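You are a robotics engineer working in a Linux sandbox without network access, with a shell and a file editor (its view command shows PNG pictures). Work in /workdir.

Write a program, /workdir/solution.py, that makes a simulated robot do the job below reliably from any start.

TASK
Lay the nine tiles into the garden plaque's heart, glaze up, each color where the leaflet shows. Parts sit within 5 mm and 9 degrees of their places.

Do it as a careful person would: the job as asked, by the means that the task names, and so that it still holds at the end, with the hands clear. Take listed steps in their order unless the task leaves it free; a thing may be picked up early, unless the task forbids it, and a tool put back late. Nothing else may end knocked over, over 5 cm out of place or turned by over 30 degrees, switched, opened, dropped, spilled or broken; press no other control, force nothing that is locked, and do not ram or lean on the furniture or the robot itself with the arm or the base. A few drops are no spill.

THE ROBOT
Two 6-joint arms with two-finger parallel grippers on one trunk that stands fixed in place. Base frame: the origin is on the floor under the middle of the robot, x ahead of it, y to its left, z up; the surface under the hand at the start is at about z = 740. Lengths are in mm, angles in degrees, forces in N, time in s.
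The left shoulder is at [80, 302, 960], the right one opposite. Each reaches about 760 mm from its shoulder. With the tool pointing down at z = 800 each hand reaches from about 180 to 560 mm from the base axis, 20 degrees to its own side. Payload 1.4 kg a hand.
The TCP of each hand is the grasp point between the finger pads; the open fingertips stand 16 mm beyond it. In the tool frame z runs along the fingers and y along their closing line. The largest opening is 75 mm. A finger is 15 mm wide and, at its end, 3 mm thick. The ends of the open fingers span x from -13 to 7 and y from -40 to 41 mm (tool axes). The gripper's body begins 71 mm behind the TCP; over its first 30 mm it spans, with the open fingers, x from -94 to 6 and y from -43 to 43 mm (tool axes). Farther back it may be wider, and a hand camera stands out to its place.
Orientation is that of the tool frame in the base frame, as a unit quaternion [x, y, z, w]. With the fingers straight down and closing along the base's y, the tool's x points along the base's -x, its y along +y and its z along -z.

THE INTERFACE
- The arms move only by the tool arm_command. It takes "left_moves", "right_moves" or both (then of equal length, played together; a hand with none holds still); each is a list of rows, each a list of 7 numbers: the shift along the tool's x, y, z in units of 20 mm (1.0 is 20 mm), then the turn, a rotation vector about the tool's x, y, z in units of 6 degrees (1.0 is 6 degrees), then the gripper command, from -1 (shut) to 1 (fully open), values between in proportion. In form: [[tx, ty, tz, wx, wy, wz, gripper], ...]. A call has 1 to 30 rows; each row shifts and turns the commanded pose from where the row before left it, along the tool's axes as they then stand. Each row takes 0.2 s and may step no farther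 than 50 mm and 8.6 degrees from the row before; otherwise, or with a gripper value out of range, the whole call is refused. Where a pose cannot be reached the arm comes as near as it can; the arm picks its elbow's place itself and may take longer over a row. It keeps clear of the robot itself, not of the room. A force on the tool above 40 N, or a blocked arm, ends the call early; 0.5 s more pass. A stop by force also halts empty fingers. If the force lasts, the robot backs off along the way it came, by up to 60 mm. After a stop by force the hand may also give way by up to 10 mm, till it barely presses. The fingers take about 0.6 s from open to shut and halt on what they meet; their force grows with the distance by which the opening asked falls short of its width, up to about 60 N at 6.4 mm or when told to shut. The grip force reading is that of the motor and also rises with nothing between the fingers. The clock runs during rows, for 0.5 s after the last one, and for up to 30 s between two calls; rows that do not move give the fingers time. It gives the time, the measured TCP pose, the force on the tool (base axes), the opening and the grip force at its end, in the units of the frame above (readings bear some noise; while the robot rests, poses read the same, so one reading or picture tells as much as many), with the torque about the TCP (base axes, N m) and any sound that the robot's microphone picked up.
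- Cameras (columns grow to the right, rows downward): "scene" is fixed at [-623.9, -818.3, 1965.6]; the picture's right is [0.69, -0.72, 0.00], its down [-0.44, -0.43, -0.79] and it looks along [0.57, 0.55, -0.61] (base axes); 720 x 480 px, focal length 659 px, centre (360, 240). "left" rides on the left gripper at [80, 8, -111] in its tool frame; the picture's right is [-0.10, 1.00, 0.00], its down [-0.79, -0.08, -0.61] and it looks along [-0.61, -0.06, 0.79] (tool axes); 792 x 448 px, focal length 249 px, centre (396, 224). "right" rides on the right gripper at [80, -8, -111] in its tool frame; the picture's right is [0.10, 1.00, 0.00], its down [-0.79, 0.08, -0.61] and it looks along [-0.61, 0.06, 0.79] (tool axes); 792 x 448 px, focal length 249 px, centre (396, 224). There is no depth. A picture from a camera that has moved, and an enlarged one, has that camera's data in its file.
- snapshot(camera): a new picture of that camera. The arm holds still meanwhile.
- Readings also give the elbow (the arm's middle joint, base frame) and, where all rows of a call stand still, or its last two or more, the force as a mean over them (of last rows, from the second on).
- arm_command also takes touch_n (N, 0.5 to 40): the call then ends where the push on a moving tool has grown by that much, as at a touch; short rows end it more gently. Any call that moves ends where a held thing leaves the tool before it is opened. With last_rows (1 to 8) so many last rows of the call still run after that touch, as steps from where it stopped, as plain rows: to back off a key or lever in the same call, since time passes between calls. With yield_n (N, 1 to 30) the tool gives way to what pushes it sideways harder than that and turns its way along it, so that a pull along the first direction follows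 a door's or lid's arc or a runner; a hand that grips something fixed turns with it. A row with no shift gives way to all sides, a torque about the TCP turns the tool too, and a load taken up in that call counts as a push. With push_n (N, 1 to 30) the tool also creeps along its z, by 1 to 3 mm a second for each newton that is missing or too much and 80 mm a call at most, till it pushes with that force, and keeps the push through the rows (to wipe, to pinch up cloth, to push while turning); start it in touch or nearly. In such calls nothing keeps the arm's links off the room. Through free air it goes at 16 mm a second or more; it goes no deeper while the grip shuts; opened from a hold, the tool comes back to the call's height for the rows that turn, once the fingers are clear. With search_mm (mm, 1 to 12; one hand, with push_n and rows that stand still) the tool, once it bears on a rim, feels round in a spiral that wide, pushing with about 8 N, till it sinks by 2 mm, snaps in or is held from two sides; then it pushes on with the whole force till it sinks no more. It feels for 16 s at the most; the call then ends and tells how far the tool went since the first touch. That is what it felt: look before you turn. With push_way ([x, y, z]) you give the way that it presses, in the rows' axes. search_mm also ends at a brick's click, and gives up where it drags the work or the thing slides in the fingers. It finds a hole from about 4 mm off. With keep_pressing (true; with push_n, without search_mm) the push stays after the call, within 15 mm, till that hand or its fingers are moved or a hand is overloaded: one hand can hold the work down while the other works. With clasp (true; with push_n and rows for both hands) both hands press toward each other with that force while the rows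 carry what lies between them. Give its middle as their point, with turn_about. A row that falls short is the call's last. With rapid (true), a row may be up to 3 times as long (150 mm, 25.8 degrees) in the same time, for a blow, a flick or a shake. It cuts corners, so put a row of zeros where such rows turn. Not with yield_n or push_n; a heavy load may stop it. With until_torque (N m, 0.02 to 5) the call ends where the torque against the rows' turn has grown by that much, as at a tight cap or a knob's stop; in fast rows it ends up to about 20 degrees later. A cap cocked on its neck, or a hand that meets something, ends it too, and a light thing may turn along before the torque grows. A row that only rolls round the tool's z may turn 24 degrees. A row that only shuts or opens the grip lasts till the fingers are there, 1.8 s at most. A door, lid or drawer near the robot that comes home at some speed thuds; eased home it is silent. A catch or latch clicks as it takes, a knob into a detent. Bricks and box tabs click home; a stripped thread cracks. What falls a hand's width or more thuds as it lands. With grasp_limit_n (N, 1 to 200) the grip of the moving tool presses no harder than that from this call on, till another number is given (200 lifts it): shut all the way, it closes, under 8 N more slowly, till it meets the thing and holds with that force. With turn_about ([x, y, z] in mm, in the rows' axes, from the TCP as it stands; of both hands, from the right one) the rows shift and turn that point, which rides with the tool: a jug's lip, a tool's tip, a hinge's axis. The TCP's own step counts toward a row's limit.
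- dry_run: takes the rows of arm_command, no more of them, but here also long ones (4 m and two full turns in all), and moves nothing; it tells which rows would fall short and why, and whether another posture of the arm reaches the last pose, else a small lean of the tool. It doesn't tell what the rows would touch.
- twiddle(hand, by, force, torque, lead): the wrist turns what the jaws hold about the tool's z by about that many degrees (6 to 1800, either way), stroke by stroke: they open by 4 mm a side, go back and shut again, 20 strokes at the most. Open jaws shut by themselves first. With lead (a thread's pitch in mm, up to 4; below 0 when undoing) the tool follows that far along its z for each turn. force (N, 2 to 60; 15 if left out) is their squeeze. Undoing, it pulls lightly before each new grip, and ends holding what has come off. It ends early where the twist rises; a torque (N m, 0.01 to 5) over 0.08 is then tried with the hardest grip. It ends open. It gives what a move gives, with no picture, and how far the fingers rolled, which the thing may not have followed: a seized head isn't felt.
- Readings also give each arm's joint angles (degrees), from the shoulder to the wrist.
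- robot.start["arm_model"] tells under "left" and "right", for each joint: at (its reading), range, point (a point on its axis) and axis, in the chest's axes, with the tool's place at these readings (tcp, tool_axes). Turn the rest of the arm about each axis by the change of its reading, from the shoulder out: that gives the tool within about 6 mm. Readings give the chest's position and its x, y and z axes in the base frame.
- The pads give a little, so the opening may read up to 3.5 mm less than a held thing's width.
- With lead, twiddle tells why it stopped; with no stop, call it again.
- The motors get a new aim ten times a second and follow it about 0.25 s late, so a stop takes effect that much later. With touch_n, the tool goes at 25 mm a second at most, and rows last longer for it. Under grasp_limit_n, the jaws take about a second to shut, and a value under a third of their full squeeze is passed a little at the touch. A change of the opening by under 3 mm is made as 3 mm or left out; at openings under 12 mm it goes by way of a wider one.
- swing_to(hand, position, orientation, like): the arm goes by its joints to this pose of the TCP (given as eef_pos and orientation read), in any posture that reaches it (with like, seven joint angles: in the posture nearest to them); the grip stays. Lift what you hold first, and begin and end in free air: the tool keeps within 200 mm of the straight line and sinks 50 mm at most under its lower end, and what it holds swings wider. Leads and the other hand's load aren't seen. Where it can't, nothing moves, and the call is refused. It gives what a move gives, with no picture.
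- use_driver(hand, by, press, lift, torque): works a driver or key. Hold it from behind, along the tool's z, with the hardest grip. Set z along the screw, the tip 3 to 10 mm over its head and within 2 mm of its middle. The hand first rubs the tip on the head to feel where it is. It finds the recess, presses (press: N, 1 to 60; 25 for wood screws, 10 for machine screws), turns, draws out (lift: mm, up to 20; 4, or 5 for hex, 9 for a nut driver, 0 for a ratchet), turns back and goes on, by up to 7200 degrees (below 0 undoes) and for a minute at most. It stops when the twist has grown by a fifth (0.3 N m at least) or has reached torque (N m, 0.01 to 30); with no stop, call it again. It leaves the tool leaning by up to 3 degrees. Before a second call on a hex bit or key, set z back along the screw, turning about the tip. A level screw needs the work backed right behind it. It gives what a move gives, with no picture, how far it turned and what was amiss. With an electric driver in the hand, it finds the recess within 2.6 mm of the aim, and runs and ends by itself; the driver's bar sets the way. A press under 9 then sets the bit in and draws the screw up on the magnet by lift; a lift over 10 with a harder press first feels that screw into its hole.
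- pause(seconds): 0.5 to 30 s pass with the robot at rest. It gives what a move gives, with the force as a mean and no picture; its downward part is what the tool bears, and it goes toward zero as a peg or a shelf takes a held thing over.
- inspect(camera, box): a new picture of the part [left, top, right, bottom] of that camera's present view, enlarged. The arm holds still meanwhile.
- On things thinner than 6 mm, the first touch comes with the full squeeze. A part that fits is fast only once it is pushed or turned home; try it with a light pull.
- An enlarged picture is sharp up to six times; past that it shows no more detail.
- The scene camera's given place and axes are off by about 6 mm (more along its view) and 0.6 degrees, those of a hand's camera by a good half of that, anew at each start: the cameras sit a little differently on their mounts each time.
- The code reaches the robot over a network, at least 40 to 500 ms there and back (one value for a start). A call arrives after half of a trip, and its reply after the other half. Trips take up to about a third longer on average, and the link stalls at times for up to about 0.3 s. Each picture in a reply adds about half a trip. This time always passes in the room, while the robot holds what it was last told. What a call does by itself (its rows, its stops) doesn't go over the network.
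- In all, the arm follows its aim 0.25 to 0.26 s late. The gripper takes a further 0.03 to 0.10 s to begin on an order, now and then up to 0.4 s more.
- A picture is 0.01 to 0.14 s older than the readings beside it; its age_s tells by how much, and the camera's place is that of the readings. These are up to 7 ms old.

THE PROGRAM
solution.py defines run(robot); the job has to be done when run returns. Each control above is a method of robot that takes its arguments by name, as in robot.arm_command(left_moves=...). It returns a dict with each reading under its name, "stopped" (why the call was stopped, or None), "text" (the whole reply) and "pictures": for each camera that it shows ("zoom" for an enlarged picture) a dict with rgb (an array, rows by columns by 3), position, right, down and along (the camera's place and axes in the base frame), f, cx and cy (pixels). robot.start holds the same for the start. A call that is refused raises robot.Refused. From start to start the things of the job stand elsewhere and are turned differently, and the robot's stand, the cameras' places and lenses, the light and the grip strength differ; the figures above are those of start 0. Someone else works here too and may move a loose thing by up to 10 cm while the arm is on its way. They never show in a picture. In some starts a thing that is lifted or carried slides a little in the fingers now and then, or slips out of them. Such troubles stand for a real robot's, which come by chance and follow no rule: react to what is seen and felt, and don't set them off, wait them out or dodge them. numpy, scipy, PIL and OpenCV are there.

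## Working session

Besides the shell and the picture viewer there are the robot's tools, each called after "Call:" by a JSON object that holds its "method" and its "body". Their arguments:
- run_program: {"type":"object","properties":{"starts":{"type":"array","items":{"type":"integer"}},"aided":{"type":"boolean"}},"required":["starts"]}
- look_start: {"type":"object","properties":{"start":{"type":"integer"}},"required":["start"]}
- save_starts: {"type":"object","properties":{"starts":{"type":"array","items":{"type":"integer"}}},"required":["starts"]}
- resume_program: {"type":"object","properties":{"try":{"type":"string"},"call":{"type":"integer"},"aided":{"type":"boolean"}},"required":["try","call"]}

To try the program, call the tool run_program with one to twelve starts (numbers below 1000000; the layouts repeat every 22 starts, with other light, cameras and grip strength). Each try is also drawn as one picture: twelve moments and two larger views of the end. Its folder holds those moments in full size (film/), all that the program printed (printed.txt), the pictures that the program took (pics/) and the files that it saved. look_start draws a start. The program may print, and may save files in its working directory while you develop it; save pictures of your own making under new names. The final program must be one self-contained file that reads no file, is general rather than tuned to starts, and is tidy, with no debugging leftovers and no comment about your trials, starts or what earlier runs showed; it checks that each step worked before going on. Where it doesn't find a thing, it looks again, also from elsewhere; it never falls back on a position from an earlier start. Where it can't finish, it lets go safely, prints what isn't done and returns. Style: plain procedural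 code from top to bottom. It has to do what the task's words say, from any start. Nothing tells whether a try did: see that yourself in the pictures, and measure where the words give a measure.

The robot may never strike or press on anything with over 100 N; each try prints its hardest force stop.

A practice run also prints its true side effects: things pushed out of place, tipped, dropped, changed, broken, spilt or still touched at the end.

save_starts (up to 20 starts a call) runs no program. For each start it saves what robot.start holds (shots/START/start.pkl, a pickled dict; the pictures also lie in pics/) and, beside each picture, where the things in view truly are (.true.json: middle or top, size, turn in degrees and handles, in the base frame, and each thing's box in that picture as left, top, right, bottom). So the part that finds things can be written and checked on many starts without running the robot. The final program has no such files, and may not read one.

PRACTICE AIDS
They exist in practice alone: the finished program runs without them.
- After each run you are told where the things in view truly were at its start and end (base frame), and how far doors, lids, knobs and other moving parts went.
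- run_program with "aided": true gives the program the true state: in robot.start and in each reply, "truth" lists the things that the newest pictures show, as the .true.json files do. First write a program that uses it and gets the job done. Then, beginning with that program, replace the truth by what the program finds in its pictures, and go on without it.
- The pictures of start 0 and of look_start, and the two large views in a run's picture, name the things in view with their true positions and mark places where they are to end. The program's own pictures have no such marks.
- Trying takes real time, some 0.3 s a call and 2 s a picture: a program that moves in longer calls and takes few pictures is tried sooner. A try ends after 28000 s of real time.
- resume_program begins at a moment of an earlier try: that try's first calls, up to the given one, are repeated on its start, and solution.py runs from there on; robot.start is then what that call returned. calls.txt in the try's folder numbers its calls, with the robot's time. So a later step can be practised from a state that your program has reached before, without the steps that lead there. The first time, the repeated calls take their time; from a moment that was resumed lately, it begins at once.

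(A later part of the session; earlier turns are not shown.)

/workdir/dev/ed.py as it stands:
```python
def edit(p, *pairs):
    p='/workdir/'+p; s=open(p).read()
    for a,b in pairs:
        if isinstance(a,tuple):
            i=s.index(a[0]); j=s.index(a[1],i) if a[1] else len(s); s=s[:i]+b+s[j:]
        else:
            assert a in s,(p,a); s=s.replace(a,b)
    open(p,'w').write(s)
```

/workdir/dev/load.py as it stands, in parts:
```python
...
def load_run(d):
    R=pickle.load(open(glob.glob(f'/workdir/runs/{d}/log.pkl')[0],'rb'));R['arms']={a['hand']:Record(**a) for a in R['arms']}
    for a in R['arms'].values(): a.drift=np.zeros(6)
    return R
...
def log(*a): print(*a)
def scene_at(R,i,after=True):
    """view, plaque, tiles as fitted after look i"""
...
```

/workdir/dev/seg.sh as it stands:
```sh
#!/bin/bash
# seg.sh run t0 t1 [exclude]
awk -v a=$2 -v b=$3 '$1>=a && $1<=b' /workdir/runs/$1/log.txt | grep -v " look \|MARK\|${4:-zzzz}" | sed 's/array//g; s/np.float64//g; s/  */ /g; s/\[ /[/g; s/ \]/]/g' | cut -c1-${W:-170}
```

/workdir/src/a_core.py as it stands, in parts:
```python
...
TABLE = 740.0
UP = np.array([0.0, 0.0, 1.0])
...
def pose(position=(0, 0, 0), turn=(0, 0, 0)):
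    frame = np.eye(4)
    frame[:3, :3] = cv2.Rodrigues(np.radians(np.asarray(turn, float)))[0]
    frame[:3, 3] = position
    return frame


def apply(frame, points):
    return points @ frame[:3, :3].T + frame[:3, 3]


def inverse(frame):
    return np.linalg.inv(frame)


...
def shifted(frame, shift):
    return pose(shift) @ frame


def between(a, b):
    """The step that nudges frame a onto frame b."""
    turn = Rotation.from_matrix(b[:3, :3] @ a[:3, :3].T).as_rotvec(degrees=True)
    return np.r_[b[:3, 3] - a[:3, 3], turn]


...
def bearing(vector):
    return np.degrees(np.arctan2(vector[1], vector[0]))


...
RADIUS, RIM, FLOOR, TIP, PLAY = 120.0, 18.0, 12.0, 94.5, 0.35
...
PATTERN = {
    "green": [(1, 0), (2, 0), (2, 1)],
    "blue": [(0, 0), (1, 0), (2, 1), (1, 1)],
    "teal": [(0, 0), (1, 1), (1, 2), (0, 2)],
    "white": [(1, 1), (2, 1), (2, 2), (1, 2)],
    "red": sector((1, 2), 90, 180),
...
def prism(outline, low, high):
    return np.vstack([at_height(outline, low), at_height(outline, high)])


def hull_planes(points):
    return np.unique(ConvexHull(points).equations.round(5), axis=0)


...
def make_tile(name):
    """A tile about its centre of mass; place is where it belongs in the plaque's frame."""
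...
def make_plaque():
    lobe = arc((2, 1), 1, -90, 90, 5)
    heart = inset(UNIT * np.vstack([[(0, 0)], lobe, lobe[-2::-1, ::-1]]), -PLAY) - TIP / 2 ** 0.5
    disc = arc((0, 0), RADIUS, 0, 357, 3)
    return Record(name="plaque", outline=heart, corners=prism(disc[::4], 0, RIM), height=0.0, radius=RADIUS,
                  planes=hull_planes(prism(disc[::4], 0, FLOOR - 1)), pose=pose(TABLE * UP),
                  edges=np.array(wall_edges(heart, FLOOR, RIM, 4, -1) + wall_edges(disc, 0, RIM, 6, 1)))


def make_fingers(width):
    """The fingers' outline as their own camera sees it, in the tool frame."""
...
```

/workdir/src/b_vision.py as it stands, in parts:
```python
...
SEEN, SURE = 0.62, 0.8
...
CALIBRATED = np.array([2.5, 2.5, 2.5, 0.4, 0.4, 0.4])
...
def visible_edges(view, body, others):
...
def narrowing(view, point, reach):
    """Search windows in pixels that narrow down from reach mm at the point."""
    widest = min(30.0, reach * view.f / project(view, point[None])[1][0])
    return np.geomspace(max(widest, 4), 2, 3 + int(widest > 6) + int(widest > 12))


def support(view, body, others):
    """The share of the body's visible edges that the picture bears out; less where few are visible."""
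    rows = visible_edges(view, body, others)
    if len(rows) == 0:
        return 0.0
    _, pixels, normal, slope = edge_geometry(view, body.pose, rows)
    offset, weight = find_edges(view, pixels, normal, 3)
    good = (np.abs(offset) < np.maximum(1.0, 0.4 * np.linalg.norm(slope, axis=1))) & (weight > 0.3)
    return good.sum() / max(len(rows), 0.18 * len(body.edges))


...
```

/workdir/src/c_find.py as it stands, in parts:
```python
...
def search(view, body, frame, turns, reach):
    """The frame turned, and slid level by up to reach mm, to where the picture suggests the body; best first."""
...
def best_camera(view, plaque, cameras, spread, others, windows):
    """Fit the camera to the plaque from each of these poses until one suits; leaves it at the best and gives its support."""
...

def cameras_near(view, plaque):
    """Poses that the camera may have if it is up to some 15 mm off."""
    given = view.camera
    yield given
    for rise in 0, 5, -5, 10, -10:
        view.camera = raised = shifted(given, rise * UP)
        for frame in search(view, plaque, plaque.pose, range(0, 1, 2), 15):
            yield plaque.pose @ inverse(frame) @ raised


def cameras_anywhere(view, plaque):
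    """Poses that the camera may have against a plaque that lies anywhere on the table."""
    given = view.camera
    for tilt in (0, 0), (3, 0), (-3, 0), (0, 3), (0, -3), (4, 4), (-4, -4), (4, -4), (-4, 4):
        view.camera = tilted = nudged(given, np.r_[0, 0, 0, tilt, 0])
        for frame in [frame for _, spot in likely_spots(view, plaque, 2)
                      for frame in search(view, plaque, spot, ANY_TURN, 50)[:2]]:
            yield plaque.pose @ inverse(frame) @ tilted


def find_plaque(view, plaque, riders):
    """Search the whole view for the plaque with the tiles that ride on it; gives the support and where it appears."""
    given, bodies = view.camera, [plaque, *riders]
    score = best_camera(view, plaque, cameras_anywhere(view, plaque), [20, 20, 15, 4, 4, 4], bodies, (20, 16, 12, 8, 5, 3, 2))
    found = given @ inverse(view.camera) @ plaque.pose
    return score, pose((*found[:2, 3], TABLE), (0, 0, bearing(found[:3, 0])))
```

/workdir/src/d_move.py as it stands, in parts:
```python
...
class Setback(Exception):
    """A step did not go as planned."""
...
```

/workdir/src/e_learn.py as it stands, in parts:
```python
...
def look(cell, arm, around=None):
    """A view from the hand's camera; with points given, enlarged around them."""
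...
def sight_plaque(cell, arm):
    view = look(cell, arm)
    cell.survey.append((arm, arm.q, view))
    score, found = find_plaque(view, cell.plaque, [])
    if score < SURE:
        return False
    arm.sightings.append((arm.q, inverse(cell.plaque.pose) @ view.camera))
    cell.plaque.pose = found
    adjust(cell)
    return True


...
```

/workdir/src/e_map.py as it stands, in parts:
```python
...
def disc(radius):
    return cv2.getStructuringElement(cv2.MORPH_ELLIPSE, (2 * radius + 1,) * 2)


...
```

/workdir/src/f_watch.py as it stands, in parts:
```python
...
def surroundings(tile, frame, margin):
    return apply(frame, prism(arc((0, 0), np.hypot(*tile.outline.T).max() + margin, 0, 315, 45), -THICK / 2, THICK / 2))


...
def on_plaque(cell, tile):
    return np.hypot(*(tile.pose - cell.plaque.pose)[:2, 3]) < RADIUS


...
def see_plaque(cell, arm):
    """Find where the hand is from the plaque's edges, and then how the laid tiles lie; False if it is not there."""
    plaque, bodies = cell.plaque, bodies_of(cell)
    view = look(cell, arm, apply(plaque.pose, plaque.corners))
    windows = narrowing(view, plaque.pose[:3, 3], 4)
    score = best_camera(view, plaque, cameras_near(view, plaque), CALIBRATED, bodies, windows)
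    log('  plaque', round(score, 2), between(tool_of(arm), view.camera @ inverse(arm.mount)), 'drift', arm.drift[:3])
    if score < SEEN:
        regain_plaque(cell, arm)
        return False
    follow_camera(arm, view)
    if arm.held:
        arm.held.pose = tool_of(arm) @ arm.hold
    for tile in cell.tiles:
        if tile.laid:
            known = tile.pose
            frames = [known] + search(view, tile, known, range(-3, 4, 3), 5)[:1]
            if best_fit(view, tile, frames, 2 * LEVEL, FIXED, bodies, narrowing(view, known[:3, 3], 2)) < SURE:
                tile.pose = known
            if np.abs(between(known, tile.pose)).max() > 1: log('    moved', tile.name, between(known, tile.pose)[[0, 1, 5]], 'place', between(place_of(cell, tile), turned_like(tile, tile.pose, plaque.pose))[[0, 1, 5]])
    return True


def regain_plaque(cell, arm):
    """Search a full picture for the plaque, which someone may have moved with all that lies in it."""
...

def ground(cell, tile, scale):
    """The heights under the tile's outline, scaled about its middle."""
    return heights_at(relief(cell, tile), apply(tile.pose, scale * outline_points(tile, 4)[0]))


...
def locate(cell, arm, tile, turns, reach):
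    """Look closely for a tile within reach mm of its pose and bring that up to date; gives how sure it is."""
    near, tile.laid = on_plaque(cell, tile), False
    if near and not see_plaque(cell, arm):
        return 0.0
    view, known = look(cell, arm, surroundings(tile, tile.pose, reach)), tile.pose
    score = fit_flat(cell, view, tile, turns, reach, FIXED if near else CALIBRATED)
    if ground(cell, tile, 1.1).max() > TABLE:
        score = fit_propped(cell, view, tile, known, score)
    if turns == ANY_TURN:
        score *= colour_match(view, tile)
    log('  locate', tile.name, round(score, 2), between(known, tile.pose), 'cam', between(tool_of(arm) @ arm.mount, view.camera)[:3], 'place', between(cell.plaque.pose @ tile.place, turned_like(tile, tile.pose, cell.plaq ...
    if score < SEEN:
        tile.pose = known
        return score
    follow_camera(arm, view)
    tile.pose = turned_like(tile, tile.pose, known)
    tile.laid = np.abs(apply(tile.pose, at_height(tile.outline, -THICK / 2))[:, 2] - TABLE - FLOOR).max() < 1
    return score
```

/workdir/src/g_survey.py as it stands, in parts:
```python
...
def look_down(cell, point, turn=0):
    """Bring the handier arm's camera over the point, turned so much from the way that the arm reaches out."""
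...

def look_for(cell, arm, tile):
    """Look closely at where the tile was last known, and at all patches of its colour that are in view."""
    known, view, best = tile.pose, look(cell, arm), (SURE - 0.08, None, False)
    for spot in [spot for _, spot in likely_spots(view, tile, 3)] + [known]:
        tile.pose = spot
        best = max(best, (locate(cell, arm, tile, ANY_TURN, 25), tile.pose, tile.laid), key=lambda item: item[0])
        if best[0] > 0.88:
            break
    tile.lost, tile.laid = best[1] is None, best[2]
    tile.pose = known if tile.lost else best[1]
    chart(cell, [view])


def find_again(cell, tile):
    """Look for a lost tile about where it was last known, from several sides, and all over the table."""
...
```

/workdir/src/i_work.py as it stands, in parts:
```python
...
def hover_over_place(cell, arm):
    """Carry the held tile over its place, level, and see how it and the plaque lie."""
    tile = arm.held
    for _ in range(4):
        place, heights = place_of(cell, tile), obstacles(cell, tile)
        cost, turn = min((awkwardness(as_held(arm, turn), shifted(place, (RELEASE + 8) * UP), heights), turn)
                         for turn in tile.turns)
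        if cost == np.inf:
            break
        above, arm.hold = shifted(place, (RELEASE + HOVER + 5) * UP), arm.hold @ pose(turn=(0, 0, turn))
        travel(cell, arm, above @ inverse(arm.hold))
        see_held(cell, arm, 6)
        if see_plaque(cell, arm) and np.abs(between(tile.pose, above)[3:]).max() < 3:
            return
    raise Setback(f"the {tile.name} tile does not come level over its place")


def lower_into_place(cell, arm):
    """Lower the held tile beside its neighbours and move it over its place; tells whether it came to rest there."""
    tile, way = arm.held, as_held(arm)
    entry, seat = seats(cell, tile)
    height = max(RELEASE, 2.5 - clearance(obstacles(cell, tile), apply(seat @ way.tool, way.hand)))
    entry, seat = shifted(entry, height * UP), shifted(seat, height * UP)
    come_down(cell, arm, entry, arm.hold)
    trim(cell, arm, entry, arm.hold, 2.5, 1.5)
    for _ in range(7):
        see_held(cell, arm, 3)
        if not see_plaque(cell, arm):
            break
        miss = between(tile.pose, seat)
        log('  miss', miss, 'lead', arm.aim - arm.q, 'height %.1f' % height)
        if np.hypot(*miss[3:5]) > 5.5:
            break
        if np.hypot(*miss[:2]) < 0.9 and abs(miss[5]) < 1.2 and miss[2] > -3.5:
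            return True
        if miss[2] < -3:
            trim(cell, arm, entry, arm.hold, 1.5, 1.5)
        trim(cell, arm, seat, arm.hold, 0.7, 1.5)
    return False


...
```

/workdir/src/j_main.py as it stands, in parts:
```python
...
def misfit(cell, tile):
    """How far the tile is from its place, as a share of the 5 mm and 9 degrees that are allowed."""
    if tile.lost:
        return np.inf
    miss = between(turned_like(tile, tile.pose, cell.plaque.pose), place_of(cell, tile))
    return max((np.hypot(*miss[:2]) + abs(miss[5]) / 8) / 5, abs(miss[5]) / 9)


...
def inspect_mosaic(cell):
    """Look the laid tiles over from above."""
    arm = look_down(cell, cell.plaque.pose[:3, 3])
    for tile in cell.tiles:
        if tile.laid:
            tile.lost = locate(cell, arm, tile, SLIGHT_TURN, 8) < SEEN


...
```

View /workdir/tmp/a.png

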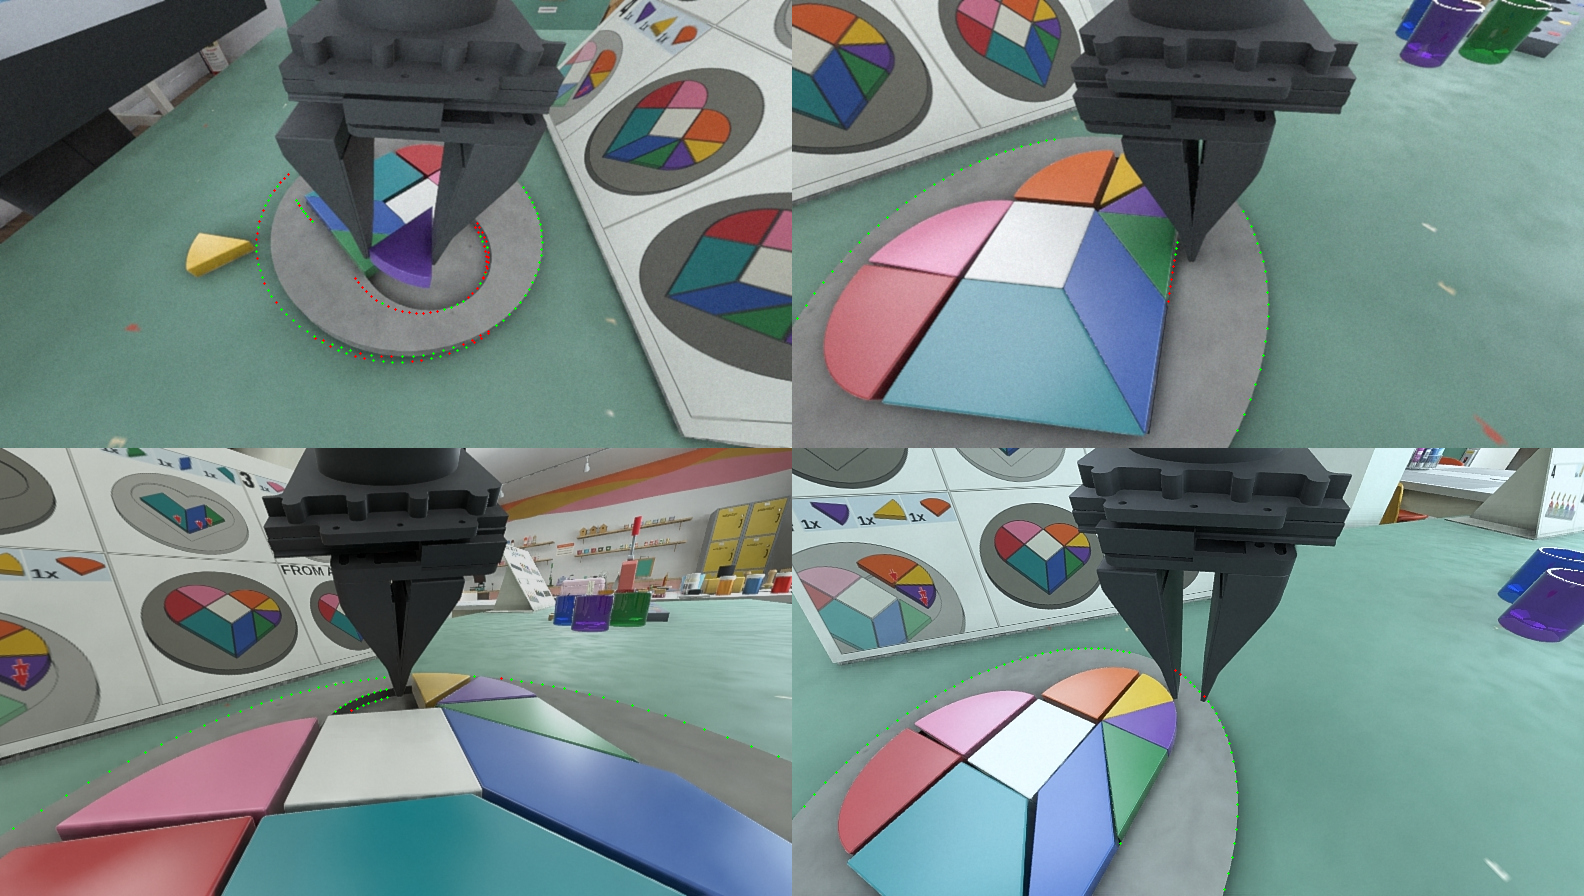

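```bash
cd /workdir && grep -n "cal \[" runs/021_start*/log.txt | cut -c1-420; W=200 dev/seg.sh 021_start10 0 420 | tail -60
```

```text
runs/021_start0/log.txt:24: 153.3 cal [(6, array([-0.05,  0.14, -0.5 , -2.99, -0.59, -2.37]), array([-0.01,  0.23, -0.26])), (6, array([-0.48,  0.55, -0.22, -2.26,  0.22, -0.26]), array([ 0.01, -0.23,  0.78]))] worst 1.6605722974886703 [530.89  97.74 740.  ] -45.39418199692145
runs/021_start1/log.txt:24: 150.5 cal [(6, array([ 0.73, -0.1 ,  0.7 , -0.93, -0.92, -0.33]), array([-0.06,  0.65,  0.84])), (6, array([-1.78,  0.14,  0.64,  2.34, -1.02, -3.18]), array([ 0.06, -0.65, -1.01]))] worst 1.8547117442765284 [511.38  -9.56 740.  ] -46.055215610603476
runs/021_start10/log.txt:24: 149.9 cal [(6, array([ 0.13,  1.5 , -1.69,  5.44,  4.26, -2.08]), array([ 0.01,  0.56, -2.21])), (6, array([ 1.03, -0.27,  0.79, -0.44, -0.41, -2.56]), array([-0.01, -0.56,  0.21]))] worst 6.1672300632273505 [510.29 -92.14 740.  ] -43.53139730955975
runs/021_start12/log.txt:24: 147.6 cal [(6, array([-3.18,  0.31,  0.16,  0.62, -0.29,  0.11]), array([0.11, 0.42, 0.35])), (6, array([ 1.82,  0.68, -1.41, -4.97, -1.86, -3.81]), array([-0.11, -0.42, -0.63]))] worst 2.917798460478309 [529.39  23.51 740.  ] -42.18596499430384
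runs/021_start19/log.txt:24: 168.6 cal [(6, array([ 0.38,  0.85, -0.84, -1.65, -0.29,  2.64]), array([-0.04,  1.47,  0.15])), (6, array([-1.17,  0.2 , -0.31, -0.67, -0.36,  3.77]), array([ 0.04, -1.47,  0.65]))] worst 1.6044892759302478 [ 523.46 -106.73  740.  ] -45.617624306724615
runs/021_start3/log.txt:24: 165.0 cal [(6, array([ 3.  ,  0.68, -1.26, -2.9 ,  0.7 ,  1.75]), array([-0.12,  0.84,  0.08])), (6, array([-2.46,  0.35,  0.07,  3.14,  1.86, -1.86]), array([ 0.12, -0.84, -2.08]))] worst 2.237937824525602 [566.28 -78.49 740.  ] -47.80654221016503
 276.8 locate green 1.0 [0.12 0.46 -0. -0. 0. -0.39] cam [-0.02 -0.08 0.74] place 
 278.8 at rest [-0.25 0.08 0.73 0.85 -0.99 0.24] lead [0.23 -0.02 -0.42 -0.29 0.03 -0.26]
 280.0 closed 34.9 35.8 20.4 [-0.69 0.4 0.66 0.88 -0.94 -0.02]
 286.4 held green 0.92 [0.37 -0.18 -1.07 -1.78 0.02 -0.12] lvl [1.1 -0.75] depth 6.8
 286.4 plaque 0.91 4 [0.71 1.22 0.14 0.08 -0.12 0.16]
 286.4 entry [0. 0.] seat [-0.01 0.83] wall 2.2 tiles 9.0
 290.6 down [-1.89 -0.61 -3.49 1.76 -0.96 0.16] lead [-0.13 1.2 -0.39 -0.16 0.31 -0.08]
 292.0 held green 0.92 [-0.03 -0.11 -0.19 -0.77 0.21 -0.09] lvl [0.84 -2.96] depth 6.7
 292.0 plaque 1.0 4 [-0.14 -0.2 -0.69 0.07 -0.07 0.09]
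 292.0 miss [-0.19 1.13 0.03 2.65 -1.36 0.11] lead [-0.08 0.01 -0.62 0.06 0.22 -0.08] height 10.0
 295.3 held green 0.93 [0.05 0.01 -0.04 -0.35 -0.36 -0.23] lvl [1.37 -2.94] depth 6.6
 295.3 plaque 1.0 4 [0.12 -1.02 0.03 0.05 -0.06 0.03]
 295.3 miss [-0.29 1.32 -0.01 3.02 -0.98 0.22] lead [0.02 -0.13 -0.44 0.03 0.22 -0.09] height 10.0
 297.2 held green 0.95 [-0.04 -0.03 0.11 0.25 0.22 0.12] lvl [1.07 -2.85] depth 6.7
 297.2 plaque 1.0 4 [0.2 -0.71 -0.19 0.06 -0.04 -0.12]
 297.2 miss [-0.56 1.24 -0.11 2.74 -1.15 0.09] lead [0.05 -0.17 -0.42 0.05 0.23 -0.1] height 10.0
 299.1 held green 0.92 [-0.03 -0. 0.03 0.09 0.18 0.05] lvl [0.85 -2.9] depth 6.8
 299.1 plaque 0.99 4 [0.17 -0.26 -0.12 0.06 -0.06 -0.14]
 299.1 miss [-0.6 1. -0.2 2.63 -1.33 0.26] lead [0.12 -0.18 -0.42 0.05 0.23 -0.22] height 10.0
 301.0 held green 0.95 [0.14 0.03 -0.22 -0.19 -0.3 -0.13] lvl [1.2 -2.8] depth 6.6
 301.0 plaque 1.0 4 [-0. -0.28 -0.17 0.05 -0.08 -0.22]
 301.0 miss [-0.83 0.87 -0.07 2.81 -0.99 0.43] lead [0.16 -0.19 -0.4 0.08 0.24 -0.22] height 10.0
 312.6 held green 0.93 [-0.06 0.01 0.13 0.08 -0.16 -0.09] lvl [1.24 -3.] depth 6.7
 312.6 plaque 1.0 4 [-0.22 0.34 -0.01 0.04 -0.03 -0.14]
 312.6 miss [-0.77 -0.5 -0.46 2.99 -1.15 0.07] lead [0.13 -0.08 -0.55 0.18 0.1 -0.01] height 10.0
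 324.4 held green 0.93 [0.21 -0. -0.3 -0. -0.17 -0.14] lvl [1.18 -3.52] depth 6.4
 324.4 plaque 0.99 4 [-0.2 0.08 -0.23 0.05 -0.02 -0.19]
 324.4 miss [-2.6 -1.02 -1.61 3.32 -1.56 0.46] lead [0.03 0.1 -0.41 0.01 -0.05 -0.19] height 10.0
 340.0 held green 0.95 [-0. 0.13 0.16 0.26 -0.25 -0.02] lvl [0.02 -0.98] depth 6.5
 340.0 plaque 0.95 9 [-0.82 2.29 0.05 -0.12 -0.05 0.08]
 340.0 entry [0. 0.] seat [-0.01 0.83] wall 2.2 tiles 9.0
 344.0 down [-1.76 -0.99 -0.48 0.37 -0.84 -0.03] lead [-0.22 0.79 -0.33 0.08 -0.26 0.07]
 344.0 held green 0.93 [-0.18 -0.12 0.13 -0.28 0.38 -0.02] lvl [-0.4 -1.3] depth 6.7
 344.0 plaque 1.0 4 [0.45 -0.26 0.55 -0.05 -0.11 0.12]
 344.0 miss [-1.27 0.04 -1.68 0.72 -1.08 -0.17] lead [-0.23 0.96 -0.56 0.17 -0.28 0.1] height 10.0
 355.6 held green 0.92 [-0.05 -0.03 -0.02 -0.19 -0.01 -0.14] lvl [-0.61 -1.93] depth 6.7
 355.6 plaque 1.0 4 [-0.16 -0.62 -0.7 -0.08 -0.09 0.]
 355.6 miss [0.37 0.94 -1.02 1.06 -1.68 0.24] lead [-0.07 -0.07 -0.47 0.25 -0.24 -0.14] height 10.0
 367.2 held green 0.92 [0.19 0.1 -0.34 0.01 -1.64 -0.23] lvl [0.38 -1.07] depth 6.2
 367.2 plaque 1.0 4 [-0.26 0.27 0.18 -0.09 -0.11 0.01]
 367.2 miss [-3.18 -0.2 -1.17 1.13 -0.35 0.36] lead [0.07 -0.29 0.07 -0.16 -0.2 -0.02] height 10.0
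 373.2 held green 0.95 [-0.01 -0.03 0.09 -0.31 0.3 0.04] lvl [-0.05 -2.41] depth 6.4
 373.2 plaque 1.0 4 [-0.02 -0.38 -0.47 -0.04 -0.06 -0.06]
 373.2 miss [0.12 0.99 0.44 1.76 -1.63 0.02] lead [0.06 -0.23 -0.37 -0.27 -0.24 -0.04] height 10.0
 385.2 held green 0.92 [-0.25 0.11 0.19 2.14 -0.74 -0.21] lvl [-1.31 -0.78] depth 6.3
 385.2 plaque 1.0 4 [-0.01 0.12 -0.07 -0.06 -0.1 -0.07]
 385.2 miss [-0.89 0.08 -1.3 -0.28 -1.39 0.44] lead [0.11 -0.06 -0.33 0.13 -0.19 -0.16] height 10.0
 389.7 plaque 0.85 4 [-0.54 -0.25 -0.07 -0.06 -0.06 -0.21]
 389.7 propped? flat 0.90 tilted 0.95 raised 2.4 [-1.02 -0.42 1.6 -1.53 1.7 0.05]
 389.7 locate green 0.9 [-2.22 0.76 0. -0. -0. 1.13] cam [-0.15 0.42 -0.08] place [-0.77 1.28 0. 0.68]
 389.7 PLAN blue ('right', (45.0), 0, '', 'direct') None
 396.9 locate blue 0.97 [1. -0.07 0. 0. 0. -0.39] cam [-0.17 0.01 0.36] place 
 399.6 locate blue 0.89 [-0.08 0.08 -0. 0. 0. -0.09] cam [0.01 -0.01 0.53] place 
 406.6 down [0.87 0.59 -0.79 -0.43 -1.51 0.09] lead [-0. 0.98 -0.3 -0.34 0.3 -0.1]
 406.6 locate blue 0.9 [-0.22 0.24 0. 0. -0. -0.01] cam [0.04 -0.04 0.22] place 
 406.6 at rest [0.16 0.71 -1.14 -0.47 -1.45 0.11] lead [-0.04 0.97 -0.22 -0.36 0.34 -0.17]
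 408.5 closed 35.8 36.2 23.6 [-3.3 -0.15 -2.37 -0.29 -0.87 -0.16]
 416.3 held blue 0.92 [3.09 -0.15 1.25 -1.1 0.72 0.55] lvl [0.24 -1.52] depth 5.9
 416.3 plaque 0.86 9 [1.79 -0.87 -1.03 -0.05 -0.3 -0.19]
 416.3 entry [-2.92 2.94] seat [-0.4 0.83] wall 2.2 tiles 1.1
```

```bash
cd /workdir/dev && cat > t31.py <<'E'
exec(open('load.py').read())
print([(n,len(make_tile(n).edges)) for n in PATTERN], len(make_plaque().edges), len(make_fingers(75).edges))
R=load_run('021_start10')
for i in (175,176,177):
    v,B=scene_at(R,i,False);B[0].pose=R['looks'][i-1]['poses']['plaque'];g=v.camera
    print(i,R['looks'][i]['hand'],R['looks'][i]['q'],R['looks'][i]['f'])
i=177
for rise in (-5,0,5,10,15,20,25):
    v.camera=shifted(g,rise*UP)
    fr=search(v,B[0],B[0].pose,range(0,1,2),20)
    c=B[0].pose@inverse(fr[0])@v.camera
    s=best_camera(v,B[0],[c],CALIBRATED,B,narrowing(v,B[0].pose[:3,3],4))
    print(rise,round(s,2),between(g,v.camera))
    s=best_camera(v,B[0],[c],[6,6,6,2,2,2],B,narrowing(v,B[0].pose[:3,3],8))
    print('   ',round(s,2),between(g,v.camera))
E
python3 t31.py; grep -n "look 17[0-9] " -A1 ../runs/021_start10/log.txt | cut -c1-200
```

```text
[('green', 186), ('blue', 268), ('teal', 309), ('white', 232), ('red', 211), ('pink', 211), ('purple', 157), ('yellow', 157), ('orange', 211)] 492 124
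175 right [ 15.59  32.19 117.52  32.64  90.11 -70.85] 684.1
176 right [ 20.21  58.    53.72  69.68  90.   -68.18] 364.4
177 right [ 20.21  58.    53.72  69.68  90.   -68.18] 248.9
-5 0.44 [ 3.92 -4.81 -5.05 -0.03  0.01  0.13]
    0.5 [ 4.13 -7.55 -3.42  1.17 -0.35  0.92]
0 0.46 [ 3.16 -6.   -0.48  0.07 -0.1   0.12]
    0.82 [ 2.11 -2.87  0.03 -0.01 -0.83  0.93]
5 0.3 [ 3.78 -8.6   5.6   0.03  0.03 -0.02]
    0.53 [ 5.51 -7.76 -2.25  0.74  0.06  0.64]
10 0.31 [ 2.49 -9.87  9.01  0.   -0.03 -0.13]
    0.37 [-0.18 -8.35  5.93  0.23  0.11 -0.72]
15 0.41 [-3.57 -4.46 15.2   0.01  0.04 -0.08]
    0.42 [-3.1  -4.63 15.52 -0.03  0.22 -0.19]
20 0.42 [-1.96 -8.09 20.48  0.08  0.11 -0.14]
    0.36 [-1.34 -8.61 19.37  0.19  0.74 -0.63]
25 0.26 [  0.69 -13.41  25.23  -0.     0.05  -0.02]
    0.43 [  0.43 -11.33  24.12   0.04   0.45  -0.5 ]
619:1621.0 look 170 right f=409 call 1010
620-1621.0   held purple 1.0 [-0.28 -0.35  0.33  0.66 -1.65  0.32] lvl [-1.9   0.11] depth 8.0
--
623:1644.4 look 171 right f=404 call 1027
624-1644.4   held purple 0.91 [ 0.23  1.02 -0.28  1.15  0.54  0.13] lvl [-5.7  -3.98] depth 7.6
--
629:1661.3 look 172 right f=788 call 1035
630-1661.3   locate purple 1.0 [ 0.95 -0.75 -0.    0.   -0.    0.11] cam [-0.17  0.13  0.98] place 
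--
633:1668.3 look 173 right f=710 call 1039
634-1668.3   locate purple 1.0 [-0.64  2.63  0.    0.    0.    0.17] cam [0.07 0.04 0.89] place 
635:1671.0 look 174 right f=719 call 1041
636-1671.0   locate purple 1.0 [-0.16 -0.18  0.    0.    0.   -0.18] cam [0.03 0.03 0.25] place 
--
638:1676.7 look 175 right f=684 call 1045
639-1676.7   locate purple 1.0 [-0.33  0.18 -0.   -0.    0.    0.28] cam [ 0.06 -0.03  0.78] place 
--
642:1685.6 look 176 right f=364 call 1050
643-1685.6   held purple 1.0 [-0.16 -1.14 -0.62 -1.5   1.02  0.69] lvl [ 0.39 -1.34] depth 6.9
--
645:1685.6 look 177 right f=248 call 1051
646-1685.6 SETBACK the plaque is not in sight
--
648:1704.0 look 178 right f=814 call 1057
649-1704.0   locate purple 1.0 [ 1.52  0.91 -0.    0.   -0.   -0.01] cam [0.   0.07 0.97] place 
--
652:1709.3 look 179 right f=716 call 1061
653-1709.3   locate purple 0.99 [-0.61  0.46 -0.   -0.   -0.    0.18] cam [ 0.11 -0.08  1.14] place 
```

```bash
cd /workdir/dev && python3 - <<'E'
from ed import edit
edit('src/b_vision.py',("max(len(rows), 0.18 * len(body.edges))","max(len(rows), min(45, 0.18 * len(body.edges)))"))
E
cat > t32.py <<'E'
exec(open('load.py').read())
import re
tot={}
for run in sys.argv[1:]:
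    R=load_run(run);L=open(f'/workdir/runs/{run}/log.txt').read().split('\n')
    bad=[int(L[k-1].split()[2]) for k,l in enumerate(L) if ('not in sight' in l or re.search(r' plaque 0\.[0-7]',l)) and ' look ' in L[k-1]]
    for i in bad[::1+len(bad)//10]:
        v,B=scene_at(R,i,False);B[0].pose=R['looks'][i-1]['poses']['plaque'];g=v.camera
        out=[]
        for spread,reach in ((CALIBRATED,4),(2*CALIBRATED,4),(3*CALIBRATED,8),(np.array([3,3,3,1.2,1.2,1.2]),6)):
            v.camera=g;t0=time.time()
            s=best_camera(v,B[0],cameras_near(v,B[0]),spread,B,narrowing(v,B[0].pose[:3,3],reach))
            tip=between(g@inverse(R['looks'][i]['mount']),v.camera@inverse(R['looks'][i]['mount']))
            out.append('%.2f [%4.1f %4.1f %4.1f|%4.1f]'%(s,*tip[[0,1,2,5]]))
        print(run[4:],i,len(visible_edges(v,B[0],B)),*out)
E
python3 t32.py 021_start10 021_start12 021_start1 021_start19 021_start3 021_start0
```

```text
start10 177 148 0.47 [ 8.2  3.1 -9.5| 0.0] 0.49 [ 8.1  3.0 -9.5| 0.1] 0.72 [ 2.2 -3.3  0.0| 0.8] 0.48 [ 8.1  2.9 -9.5| 0.1]
start10 379 55 1.00 [-0.6 -1.2 -0.8|-0.0] 1.00 [-0.6 -1.1 -0.9| 0.0] 1.00 [-0.6 -1.0 -1.0| 0.1] 1.00 [-0.4 -0.8 -1.1| 0.0]
start10 400 76 0.90 [ 0.8  0.6  0.8| 0.0] 0.93 [ 0.7  0.4  0.4| 0.1] 0.93 [ 0.7  0.4  0.3| 0.2] 0.93 [ 0.7  0.4  0.3| 0.2]
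start10 432 81 0.73 [ 0.7  2.3  3.5|-0.0] 0.85 [ 1.2  1.1  1.7|-0.1] 0.91 [ 0.7 -0.4 -0.3|-0.2] 0.94 [ 0.2  0.2  0.4|-0.7]
start10 465 55 0.93 [ 0.6  0.7  0.6| 0.0] 0.93 [ 0.5  0.4  0.2| 0.0] 0.95 [ 0.5  0.2 -0.0| 0.0] 0.95 [ 0.5  0.3  0.0|-0.0]
start10 496 65 1.00 [-0.4 -1.6 -1.0|-0.1] 1.00 [-0.4 -1.6 -1.0|-0.0] 1.00 [-0.5 -1.5 -1.1| 0.0] 0.98 [-0.1 -1.2 -1.3|-0.1]
start10 521 60 1.00 [ 0.7  0.6  0.5| 0.0] 1.00 [ 0.7  0.5  0.5| 0.0] 1.00 [ 0.8  0.4  0.5|-0.0] 1.00 [ 0.8  0.5  0.4| 0.0]
start10 553 52 1.00 [-0.4 -0.1 -0.4| 0.1] 1.00 [-0.5 -0.0 -0.6| 0.1] 0.98 [-0.7 -0.1 -1.0|-0.1] 1.00 [-0.4 -0.0 -0.4| 0.1]
start10 575 64 1.00 [-0.5 -1.3 -1.2|-0.1] 1.00 [-0.4 -1.4 -1.1|-0.1] 1.00 [-0.4 -1.4 -1.1|-0.1] 1.00 [-0.0 -1.2 -1.2|-0.2]
start10 600 64 1.00 [ 0.1  0.2  0.4|-0.1] 0.95 [ 0.3 -0.3 -0.1| 0.1] 1.00 [ 0.1 -0.2 -0.0|-0.1] 1.00 [-0.0 -0.1  0.0|-0.2]
start12 126 70 0.99 [ 0.1  2.2 -1.2| 0.1] 0.99 [ 0.1  2.1 -1.2| 0.1] 0.99 [ 0.1  2.1 -1.2| 0.1] 0.99 [ 0.1  2.0 -1.2| 0.2]
start12 132 47 1.00 [ 0.7  0.9  0.6| 0.1] 1.00 [ 0.7  0.8  0.6| 0.1] 1.00 [ 0.7  0.8  0.6| 0.1] 1.00 [ 0.6  0.9  0.6| 0.2]
start12 138 70 0.99 [-1.4  0.1 -0.4|-0.1] 0.99 [-1.4 -0.0 -0.4|-0.1] 0.99 [-1.4 -0.1 -0.4|-0.1] 0.99 [-1.2 -0.2 -0.4|-0.3]
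start12 144 49 1.00 [ 0.4  0.2  0.2| 0.0] 1.00 [ 0.5  0.0  0.2| 0.0] 1.00 [ 0.5 -0.0  0.2| 0.1] 1.00 [ 0.5  0.1  0.2| 0.1]
start12 150 70 0.99 [-0.7  1.1 -0.7| 0.0] 0.99 [-0.6  1.1 -0.6| 0.0] 0.99 [-0.6  1.0 -0.6|-0.0] 0.99 [-0.5  0.9 -0.7|-0.0]
start12 156 44 0.98 [ 0.4  0.7  0.1| 0.1] 0.98 [ 0.4  0.7  0.1| 0.1] 0.98 [ 0.5  0.6  0.1| 0.1] 0.96 [ 0.5  0.7  0.1| 0.2]
start12 314 55 1.00 [-0.2 -0.3 -0.1|-0.0] 1.00 [-0.2 -0.2 -0.0|-0.0] 1.00 [-0.1 -0.1 -0.0|-0.1] 1.00 [-0.2 -0.2 -0.0|-0.1]
start12 342 80 0.95 [-1.3 -0.0 -0.8| 0.0] 0.95 [-1.3  0.0 -0.9| 0.0] 0.95 [-1.2  0.1 -1.1| 0.0] 0.95 [-1.2  0.0 -0.9| 0.0]
start12 352 148 0.95 [-0.0 -0.2 -0.0|-0.1] 0.95 [-0.0 -0.1  0.0|-0.1] 0.95 [-0.0 -0.1  0.0|-0.1] 0.94 [-0.0 -0.1  0.0|-0.1]
start1 102 161 0.79 [-1.0  0.9 -1.1| 0.2] 0.78 [-0.9  1.0 -1.1| 0.2] 0.78 [-0.9  1.0 -1.1| 0.2] 0.78 [-0.9  1.0 -1.1| 0.2]
start1 219 57 1.00 [-0.1  0.1 -0.1| 0.0] 1.00 [-0.1  0.0 -0.0| 0.0] 1.00 [-0.0  0.0 -0.0| 0.0] 1.00 [-0.1  0.0 -0.0| 0.0]
start1 221 77 0.95 [ 1.1 -0.5  1.3| 0.1] 0.96 [ 1.0 -0.4  1.1| 0.2] 0.96 [ 1.0 -0.4  1.1| 0.2] 0.96 [ 1.0 -0.2  0.9| 0.2]
start1 223 67 1.00 [ 0.6  0.2  0.4| 0.1] 1.00 [ 0.7  0.3  0.3| 0.2] 1.00 [ 0.7  0.3  0.2| 0.2] 1.00 [ 0.6  0.2  0.3| 0.2]
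start1 232 150 0.94 [-0.0 -0.0  0.1| 0.1] 0.94 [-0.0 -0.1  0.1| 0.1] 0.95 [-0.0 -0.1  0.1| 0.1] 0.94 [-0.0 -0.1  0.1| 0.1]
start1 234 56 0.98 [ 1.0  0.0  0.2|-0.0] 0.98 [ 1.1 -0.1  0.0|-0.0] 0.98 [ 1.1 -0.2 -0.0|-0.0] 0.98 [ 0.8 -0.2 -0.1|-0.2]
start1 236 63 1.00 [ 2.5  0.5  2.1|-0.1] 1.00 [ 2.5  0.2  1.8|-0.1] 0.98 [ 2.3  0.1  1.6|-0.3] 1.00 [ 2.0  0.0  1.4|-0.3]
start1 247 114 0.95 [ 0.1  0.0  0.1|-0.0] 0.96 [ 0.1  0.1  0.1|-0.1] 0.95 [ 0.1  0.1  0.1|-0.1] 0.96 [ 0.1  0.1  0.1|-0.1]
start1 252 62 1.00 [ 0.0 -0.0 -0.1|-0.0] 1.00 [ 0.0 -0.0 -0.1|-0.0] 1.00 [ 0.0 -0.0 -0.1|-0.0] 1.00 [ 0.0 -0.0 -0.1|-0.0]
start1 254 104 0.98 [ 0.6  0.5  0.2|-0.0] 0.97 [ 0.7  0.6  0.2|-0.0] 0.96 [ 0.7  0.6  0.2|-0.1] 0.98 [ 0.6  0.5  0.2|-0.0]
start19 87 218 0.75 [-1.6 -2.1 -5.7| 0.1] 0.90 [-0.7 -1.1 -5.0|-0.0] 0.89 [-0.7 -1.2 -5.0| 0.0] 0.89 [-0.8 -1.3 -5.0| 0.0]
start19 88 199 0.89 [ 3.2  0.2  0.9| 0.0] 0.89 [ 3.4  0.5  1.0|-0.0] 0.88 [ 3.4  0.6  1.0|-0.0] 0.88 [ 3.3  0.4  1.0| 0.0]
start19 317 71 0.99 [ 0.0  0.3  0.5| 0.0] 0.99 [ 0.1 -0.1  0.1| 0.1] 0.99 [ 0.1 -0.1  0.0| 0.1] 0.99 [ 0.1 -0.1  0.1| 0.1]
start19 376 79 0.92 [ 1.2 -1.5 -0.3| 0.1] 0.92 [ 1.3 -1.1 -0.3| 0.0] 0.92 [ 1.4 -0.9 -0.4| 0.0] 0.92 [ 1.4 -0.8 -0.4|-0.0]
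start19 392 76 0.94 [ 1.3 -1.8 -0.6| 0.1] 0.93 [ 1.4 -1.4 -0.7| 0.0] 0.93 [ 1.5 -1.2 -0.7| 0.0] 0.93 [ 1.5 -1.1 -0.7|-0.1]
start19 400 82 0.93 [ 1.6 -1.6 -1.0| 0.0] 0.94 [ 1.7 -1.3 -1.0|-0.0] 0.94 [ 1.7 -1.3 -1.0|-0.0] 0.94 [ 1.7 -1.3 -1.0|-0.1]
start19 471 84 0.81 [ 1.4 -1.8 -1.2| 0.0] 0.90 [ 1.6 -1.5 -1.1|-0.1] 0.90 [ 1.6 -1.4 -1.1|-0.1] 0.90 [ 1.6 -1.4 -1.1|-0.2]
start3 240 79 0.85 [ 1.1 -2.5 -0.9|-0.1] 0.86 [ 1.1 -2.5 -0.9|-0.1] 0.86 [ 1.2 -2.5 -0.9|-0.2] 0.86 [ 1.3 -2.1 -0.9|-0.3]
start3 300 80 0.85 [ 0.9 -3.0 -1.5|-0.1] 0.88 [ 1.0 -2.9 -1.5|-0.1] 0.88 [ 1.1 -2.9 -1.6|-0.1] 0.88 [ 1.2 -2.4 -1.6|-0.2]
start0 177 144 0.96 [-0.2  1.9  0.9| 0.2] 0.92 [-1.1  1.4  0.8| 0.9] 0.93 [-1.0  1.7  0.8| 1.1] 0.91 [-1.1  1.6  0.8| 1.0]
start0 641 80 0.97 [ 0.6 -0.5 -0.2| 0.1] 0.97 [ 0.6 -0.5 -0.2| 0.1] 0.99 [ 0.5 -0.5 -0.2| 0.1] 0.99 [ 0.5 -0.5 -0.2| 0.1]
```

```bash
cd /workdir/dev && python3 - <<'E'
from ed import edit
edit('src/a_core.py',("planes=hull_planes(prism(disc[::4], 0, FLOOR - 1)), pose=pose(TABLE * UP),","planes=hull_planes(prism(disc[::4], 0, FLOOR - 1)), pose=pose(TABLE * UP), lost=False,"))
edit('src/f_watch.py',
 ('''and then how the laid tiles lie; False if it is not there."""''','''and then how the laid tiles lie."""'''),
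 ('''    windows = narrowing(view, plaque.pose[:3, 3], 4)
    score = best_camera(view, plaque, cameras_near(view, plaque), CALIBRATED, bodies, windows)
''','''    windows = narrowing(view, plaque.pose[:3, 3], 8)
    score = best_camera(view, plaque, cameras_near(view, plaque), 3 * CALIBRATED, bodies, windows)
'''),
 ('''        regain_plaque(cell, arm)
        return False
''','''        plaque.lost = True
        raise Setback("the plaque is not where it was seen")
'''),
 (("    return True\n\n\ndef regain_plaque","def ground"),"\n\n"),
 ('''    near, tile.laid = on_plaque(cell, tile), False
    if near and not see_plaque(cell, arm):
        return 0.0
    view, known = look(cell, arm, surroundings(tile, tile.pose, reach)), tile.pose
''','''    near = on_plaque(cell, tile)
    if near:
        see_plaque(cell, arm)
    view, known, tile.laid = look(cell, arm, surroundings(tile, tile.pose, reach)), tile.pose, False
'''))
edit('src/g_survey.py',
 ('''def look_for(''','''def regain_plaque(cell):
    """Look from several sides for the plaque, which someone may have moved with all that lies in it."""
    plaque = cell.plaque
    riders = [tile for tile in cell.tiles if tile.pose is not None and on_plaque(cell, tile)]
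    for turn in 0, 35, -35:
        arm = look_down(cell, plaque.pose[:3, 3], turn)
        score, found = find_plaque(look(cell, arm), plaque, riders)
        log('  REGAINED', round(score, 2), between(plaque.pose, found))
        if score > SURE:
            for tile in riders:
                tile.pose = found @ inverse(plaque.pose) @ tile.pose
            plaque.pose, plaque.lost = found, False
            return
    raise Setback("the plaque is nowhere to be seen")


def look_for('''))
edit('src/i_work.py',
 ('''        if see_plaque(cell, arm) and np.abs(between(tile.pose, above)[3:]).max() < 3:
''','''        see_plaque(cell, arm)
        if np.abs(between(tile.pose, above)[3:]).max() < 3:
'''),
 ('''        if not see_plaque(cell, arm):
            break
''','''        see_plaque(cell, arm)
'''))
edit('src/j_main.py',
 ('''    if tile.lost:
        tile.steps += 1
        find_again(cell, tile)
        return True
''','''    if cell.plaque.lost or tile.lost:
        tile.steps += 1
        if cell.plaque.lost:
            regain_plaque(cell)
        else:
            find_again(cell, tile)
        return True
'''),
 ('''    """Look the laid tiles over from above."""
''','''    """Look the laid tiles over from above."""
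    if cell.plaque.lost:
        regain_plaque(cell)
'''))
E
sed -n '/^def see_plaque/,/^def fit_flat/p' ../src/f_watch.py
cat > t33.py <<'E'
exec(open('load.py').read())
# find_plaque on wide views of a part-filled plaque, with the believed pose shifted
for run in sys.argv[1:]:
    R=load_run(run)
    ids=[]
    for i,e in enumerate(R['looks']):
        if e['f']>260 or e['held'] or i<1: continue
        p=e['poses']['plaque'];c=e['camera']
        loc=apply(inverse(c),p[:3,3])
        if 230<loc[2]<420 and abs(loc[0])<150 and -60<loc[1]<170: ids.append(i)
    for i in ids[::1+len(ids)//9]:
        v,B=scene_at(R,i,False);g=v.camera;t0=time.time()
        v.camera=shifted(g,(40,-60,0))
        s2,f=find_plaque(v,B[0],[b for b in B[1:] if b.laid])
        print(run,i,sum(b.laid for b in B),'any %.2f'%s2,between(g,v.camera)[[0,1,2,5]],'%.1fs'%(time.time()-t0))
E
python3 t33.py 021_start10 021_start12 021_start1 021_start0
```

```text
def see_plaque(cell, arm):
    """Find where the hand is from the plaque's edges, and then how the laid tiles lie."""
    plaque, bodies = cell.plaque, bodies_of(cell)
    view = look(cell, arm, apply(plaque.pose, plaque.corners))
    windows = narrowing(view, plaque.pose[:3, 3], 8)
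    score = best_camera(view, plaque, cameras_near(view, plaque), 3 * CALIBRATED, bodies, windows)
    log('  plaque', round(score, 2), between(tool_of(arm), view.camera @ inverse(arm.mount)), 'drift', arm.drift[:3])
    if score < SEEN:
        plaque.lost = True
        raise Setback("the plaque is not where it was seen")
    follow_camera(arm, view)
    if arm.held:
        arm.held.pose = tool_of(arm) @ arm.hold
    for tile in cell.tiles:
        if tile.laid:
            known = tile.pose
            frames = [known] + search(view, tile, known, range(-3, 4, 3), 5)[:1]
            if best_fit(view, tile, frames, 2 * LEVEL, FIXED, bodies, narrowing(view, known[:3, 3], 2)) < SURE:
                tile.pose = known
            if np.abs(between(known, tile.pose)).max() > 1: log('    moved', tile.name, between(known, tile.pose)[[0, 1, 5]], 'place', between(place_of(cell, tile), turned_like(tile, tile.pose, plaque.pose))[[0, 1, 5]])


def ground(cell, tile, scale):
    """The heights under the tile's outline, scaled about its middle."""
    return heights_at(relief(cell, tile), apply(tile.pose, scale * outline_points(tile, 4)[0]))


def fit_flat(cell, view, tile, turns, reach, camera_spread):Traceback (most recent call last):
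  File "/workdir/dev/t33.py", line 9, in <module>
    loc=apply(inverse(c),p[:3,3])
                         ~^^^^^^
TypeError: 'NoneType' object is not subscriptable
```

```bash
cd /workdir/dev && sed -i "s/if e\['f'\]>260 or e\['held'\] or i<1: continue/if e['f']>260 or e['held'] or i<25: continue/" t33.py && python3 t33.py 021_start10 021_start12 021_start1 021_start0 021_start3 021_start19
```

```text
021_start12 58 2 any 0.79 [ 601.82 -137.89    1.34 -124.75] 5.9s
021_start12 288 6 any 0.86 [ -6.51 -24.32   0.78   5.4 ] 6.4s
021_start12 334 6 any 0.78 [-0.04 -3.45  0.35  0.84] 7.9s
021_start0 36 0 any 0.94 [ 0.61  1.1  -1.13  0.12] 0.7s
021_start0 60 0 any 0.95 [ 0.58  1.68 -1.22  0.11] 0.7s
021_start0 84 0 any 0.95 [ 0.12  1.99 -1.38  0.09] 0.7s
021_start0 108 0 any 0.70 [-7.09 16.57 -3.42 -1.89] 6.5s
021_start0 132 0 any 0.94 [ 0.53  1.37 -1.14  0.12] 0.7s
021_start0 193 2 any 0.98 [ 1.58  2.61 -1.44 -0.17] 2.3s
021_start0 371 6 any 0.59 [546.75  33.3    1.15 162.9 ] 5.2s
021_start3 130 5 any 0.74 [ 519.51 -213.7    -2.49 -123.85] 5.6s
021_start3 276 7 any 0.75 [459.13 -50.39   1.22 -91.15] 6.4s
021_start3 321 7 any 0.56 [33.14  5.59 -1.25 -1.31] 7.2s
021_start3 349 7 any 0.57 [498.88 -45.42  -6.86 -96.18] 5.6s
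021_start3 357 7 any 0.76 [ 486.38 -409.34    1.16 -161.75] 6.6s
```

```bash
cd /workdir/dev && python3 - <<'E'
from ed import edit
edit('src/c_find.py',
 (('def cameras_near','def cameras_anywhere'),'''def cameras_near(view, plaque, turns, reach):
    """Poses that the camera may have against a plaque that is up to reach mm off."""
    given = view.camera
    yield given
    for rise in 0, 5, -5, 10, -10:
        view.camera = raised = shifted(given, rise * UP)
        for frame in search(view, plaque, plaque.pose, turns, reach)[:4]:
            yield plaque.pose @ inverse(frame) @ raised


'''),
 (('def find_plaque',None),'''def find_plaque(view, plaque, cameras, spread, riders):
    """Fit the plaque, with the tiles that ride on it, from these cameras; gives the support and where it appears."""
    given = view.camera
    score = best_camera(view, plaque, cameras, spread, [plaque, *riders], (20, 16, 12, 8, 5, 3, 2))
    found = given @ inverse(view.camera) @ plaque.pose
    return score, pose((*found[:2, 3], TABLE), (0, 0, bearing(found[:3, 0])))
'''))
edit('src/e_learn.py',("find_plaque(view, cell.plaque, [])","find_plaque(view, cell.plaque, cameras_anywhere(view, cell.plaque), 10 * CALIBRATED, [])"))
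edit('src/f_watch.py',("cameras_near(view, plaque), 3","cameras_near(view, plaque, range(0, 1, 2), 15), 3"))
edit('src/g_survey.py',('''        arm = look_down(cell, plaque.pose[:3, 3], turn)
        score, found = find_plaque(look(cell, arm), plaque, riders)
''','''        view = look(cell, look_down(cell, plaque.pose[:3, 3], turn))
        cameras = cameras_near(view, plaque, range(-42, 43, 6), 110)
        score, found = find_plaque(view, plaque, cameras, 3 * CALIBRATED, riders)
'''))
E
sed -i "s/s2,f=find_plaque(v,B\[0\],\[b for b in B\[1:\] if b.laid\])/s2,f=find_plaque(v,B[0],cameras_near(v,B[0],range(-42,43,6),110),3*CALIBRATED,[b for b in B[1:] if b.laid])/" t33.py; python3 t33.py 021_start10 021_start12 021_start1 021_start0 021_start3 021_start19
```

```text
021_start12 58 2 any 0.70 [-20.77 -29.95   0.19   6.1 ] 3.0s
021_start12 288 6 any 0.84 [11.79 25.02 -0.73 -5.39] 2.5s
021_start12 334 6 any 0.78 [-0.97 -3.01 -1.21  0.77] 2.7s
021_start0 36 0 any 0.66 [  8.07 -10.18   0.16   1.07] 2.8s
021_start0 60 0 any 0.65 [ 7.16 -8.36 -3.29  1.  ] 2.9s
021_start0 84 0 any 0.45 [-14.39 118.35   0.47 -23.77] 2.7s
021_start0 108 0 any 0.44 [ 17.54  74.6   -5.21 -17.69] 2.6s
021_start0 132 0 any 0.43 [ 15.39  76.65  -3.03 -17.7 ] 3.3s
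021_start0 193 2 any 0.55 [ 11.11  66.69   0.22 -10.95] 3.2s
021_start0 371 6 any 0.80 [ -4.29  57.83  -0.94 -11.72] 2.6s
021_start3 130 5 any 0.63 [-19.7   13.63   5.46   0.52] 3.1s
021_start3 276 7 any 0.40 [-7.53 66.32 10.9  -5.55] 3.5s
021_start3 321 7 any 0.51 [-12.65   8.39  -3.95   0.78] 3.5s
021_start3 349 7 any 0.48 [-23.    15.18   9.46   0.31] 3.5s
021_start3 357 7 any 0.55 [-27.06  20.82  17.32   0.58] 3.1s
```

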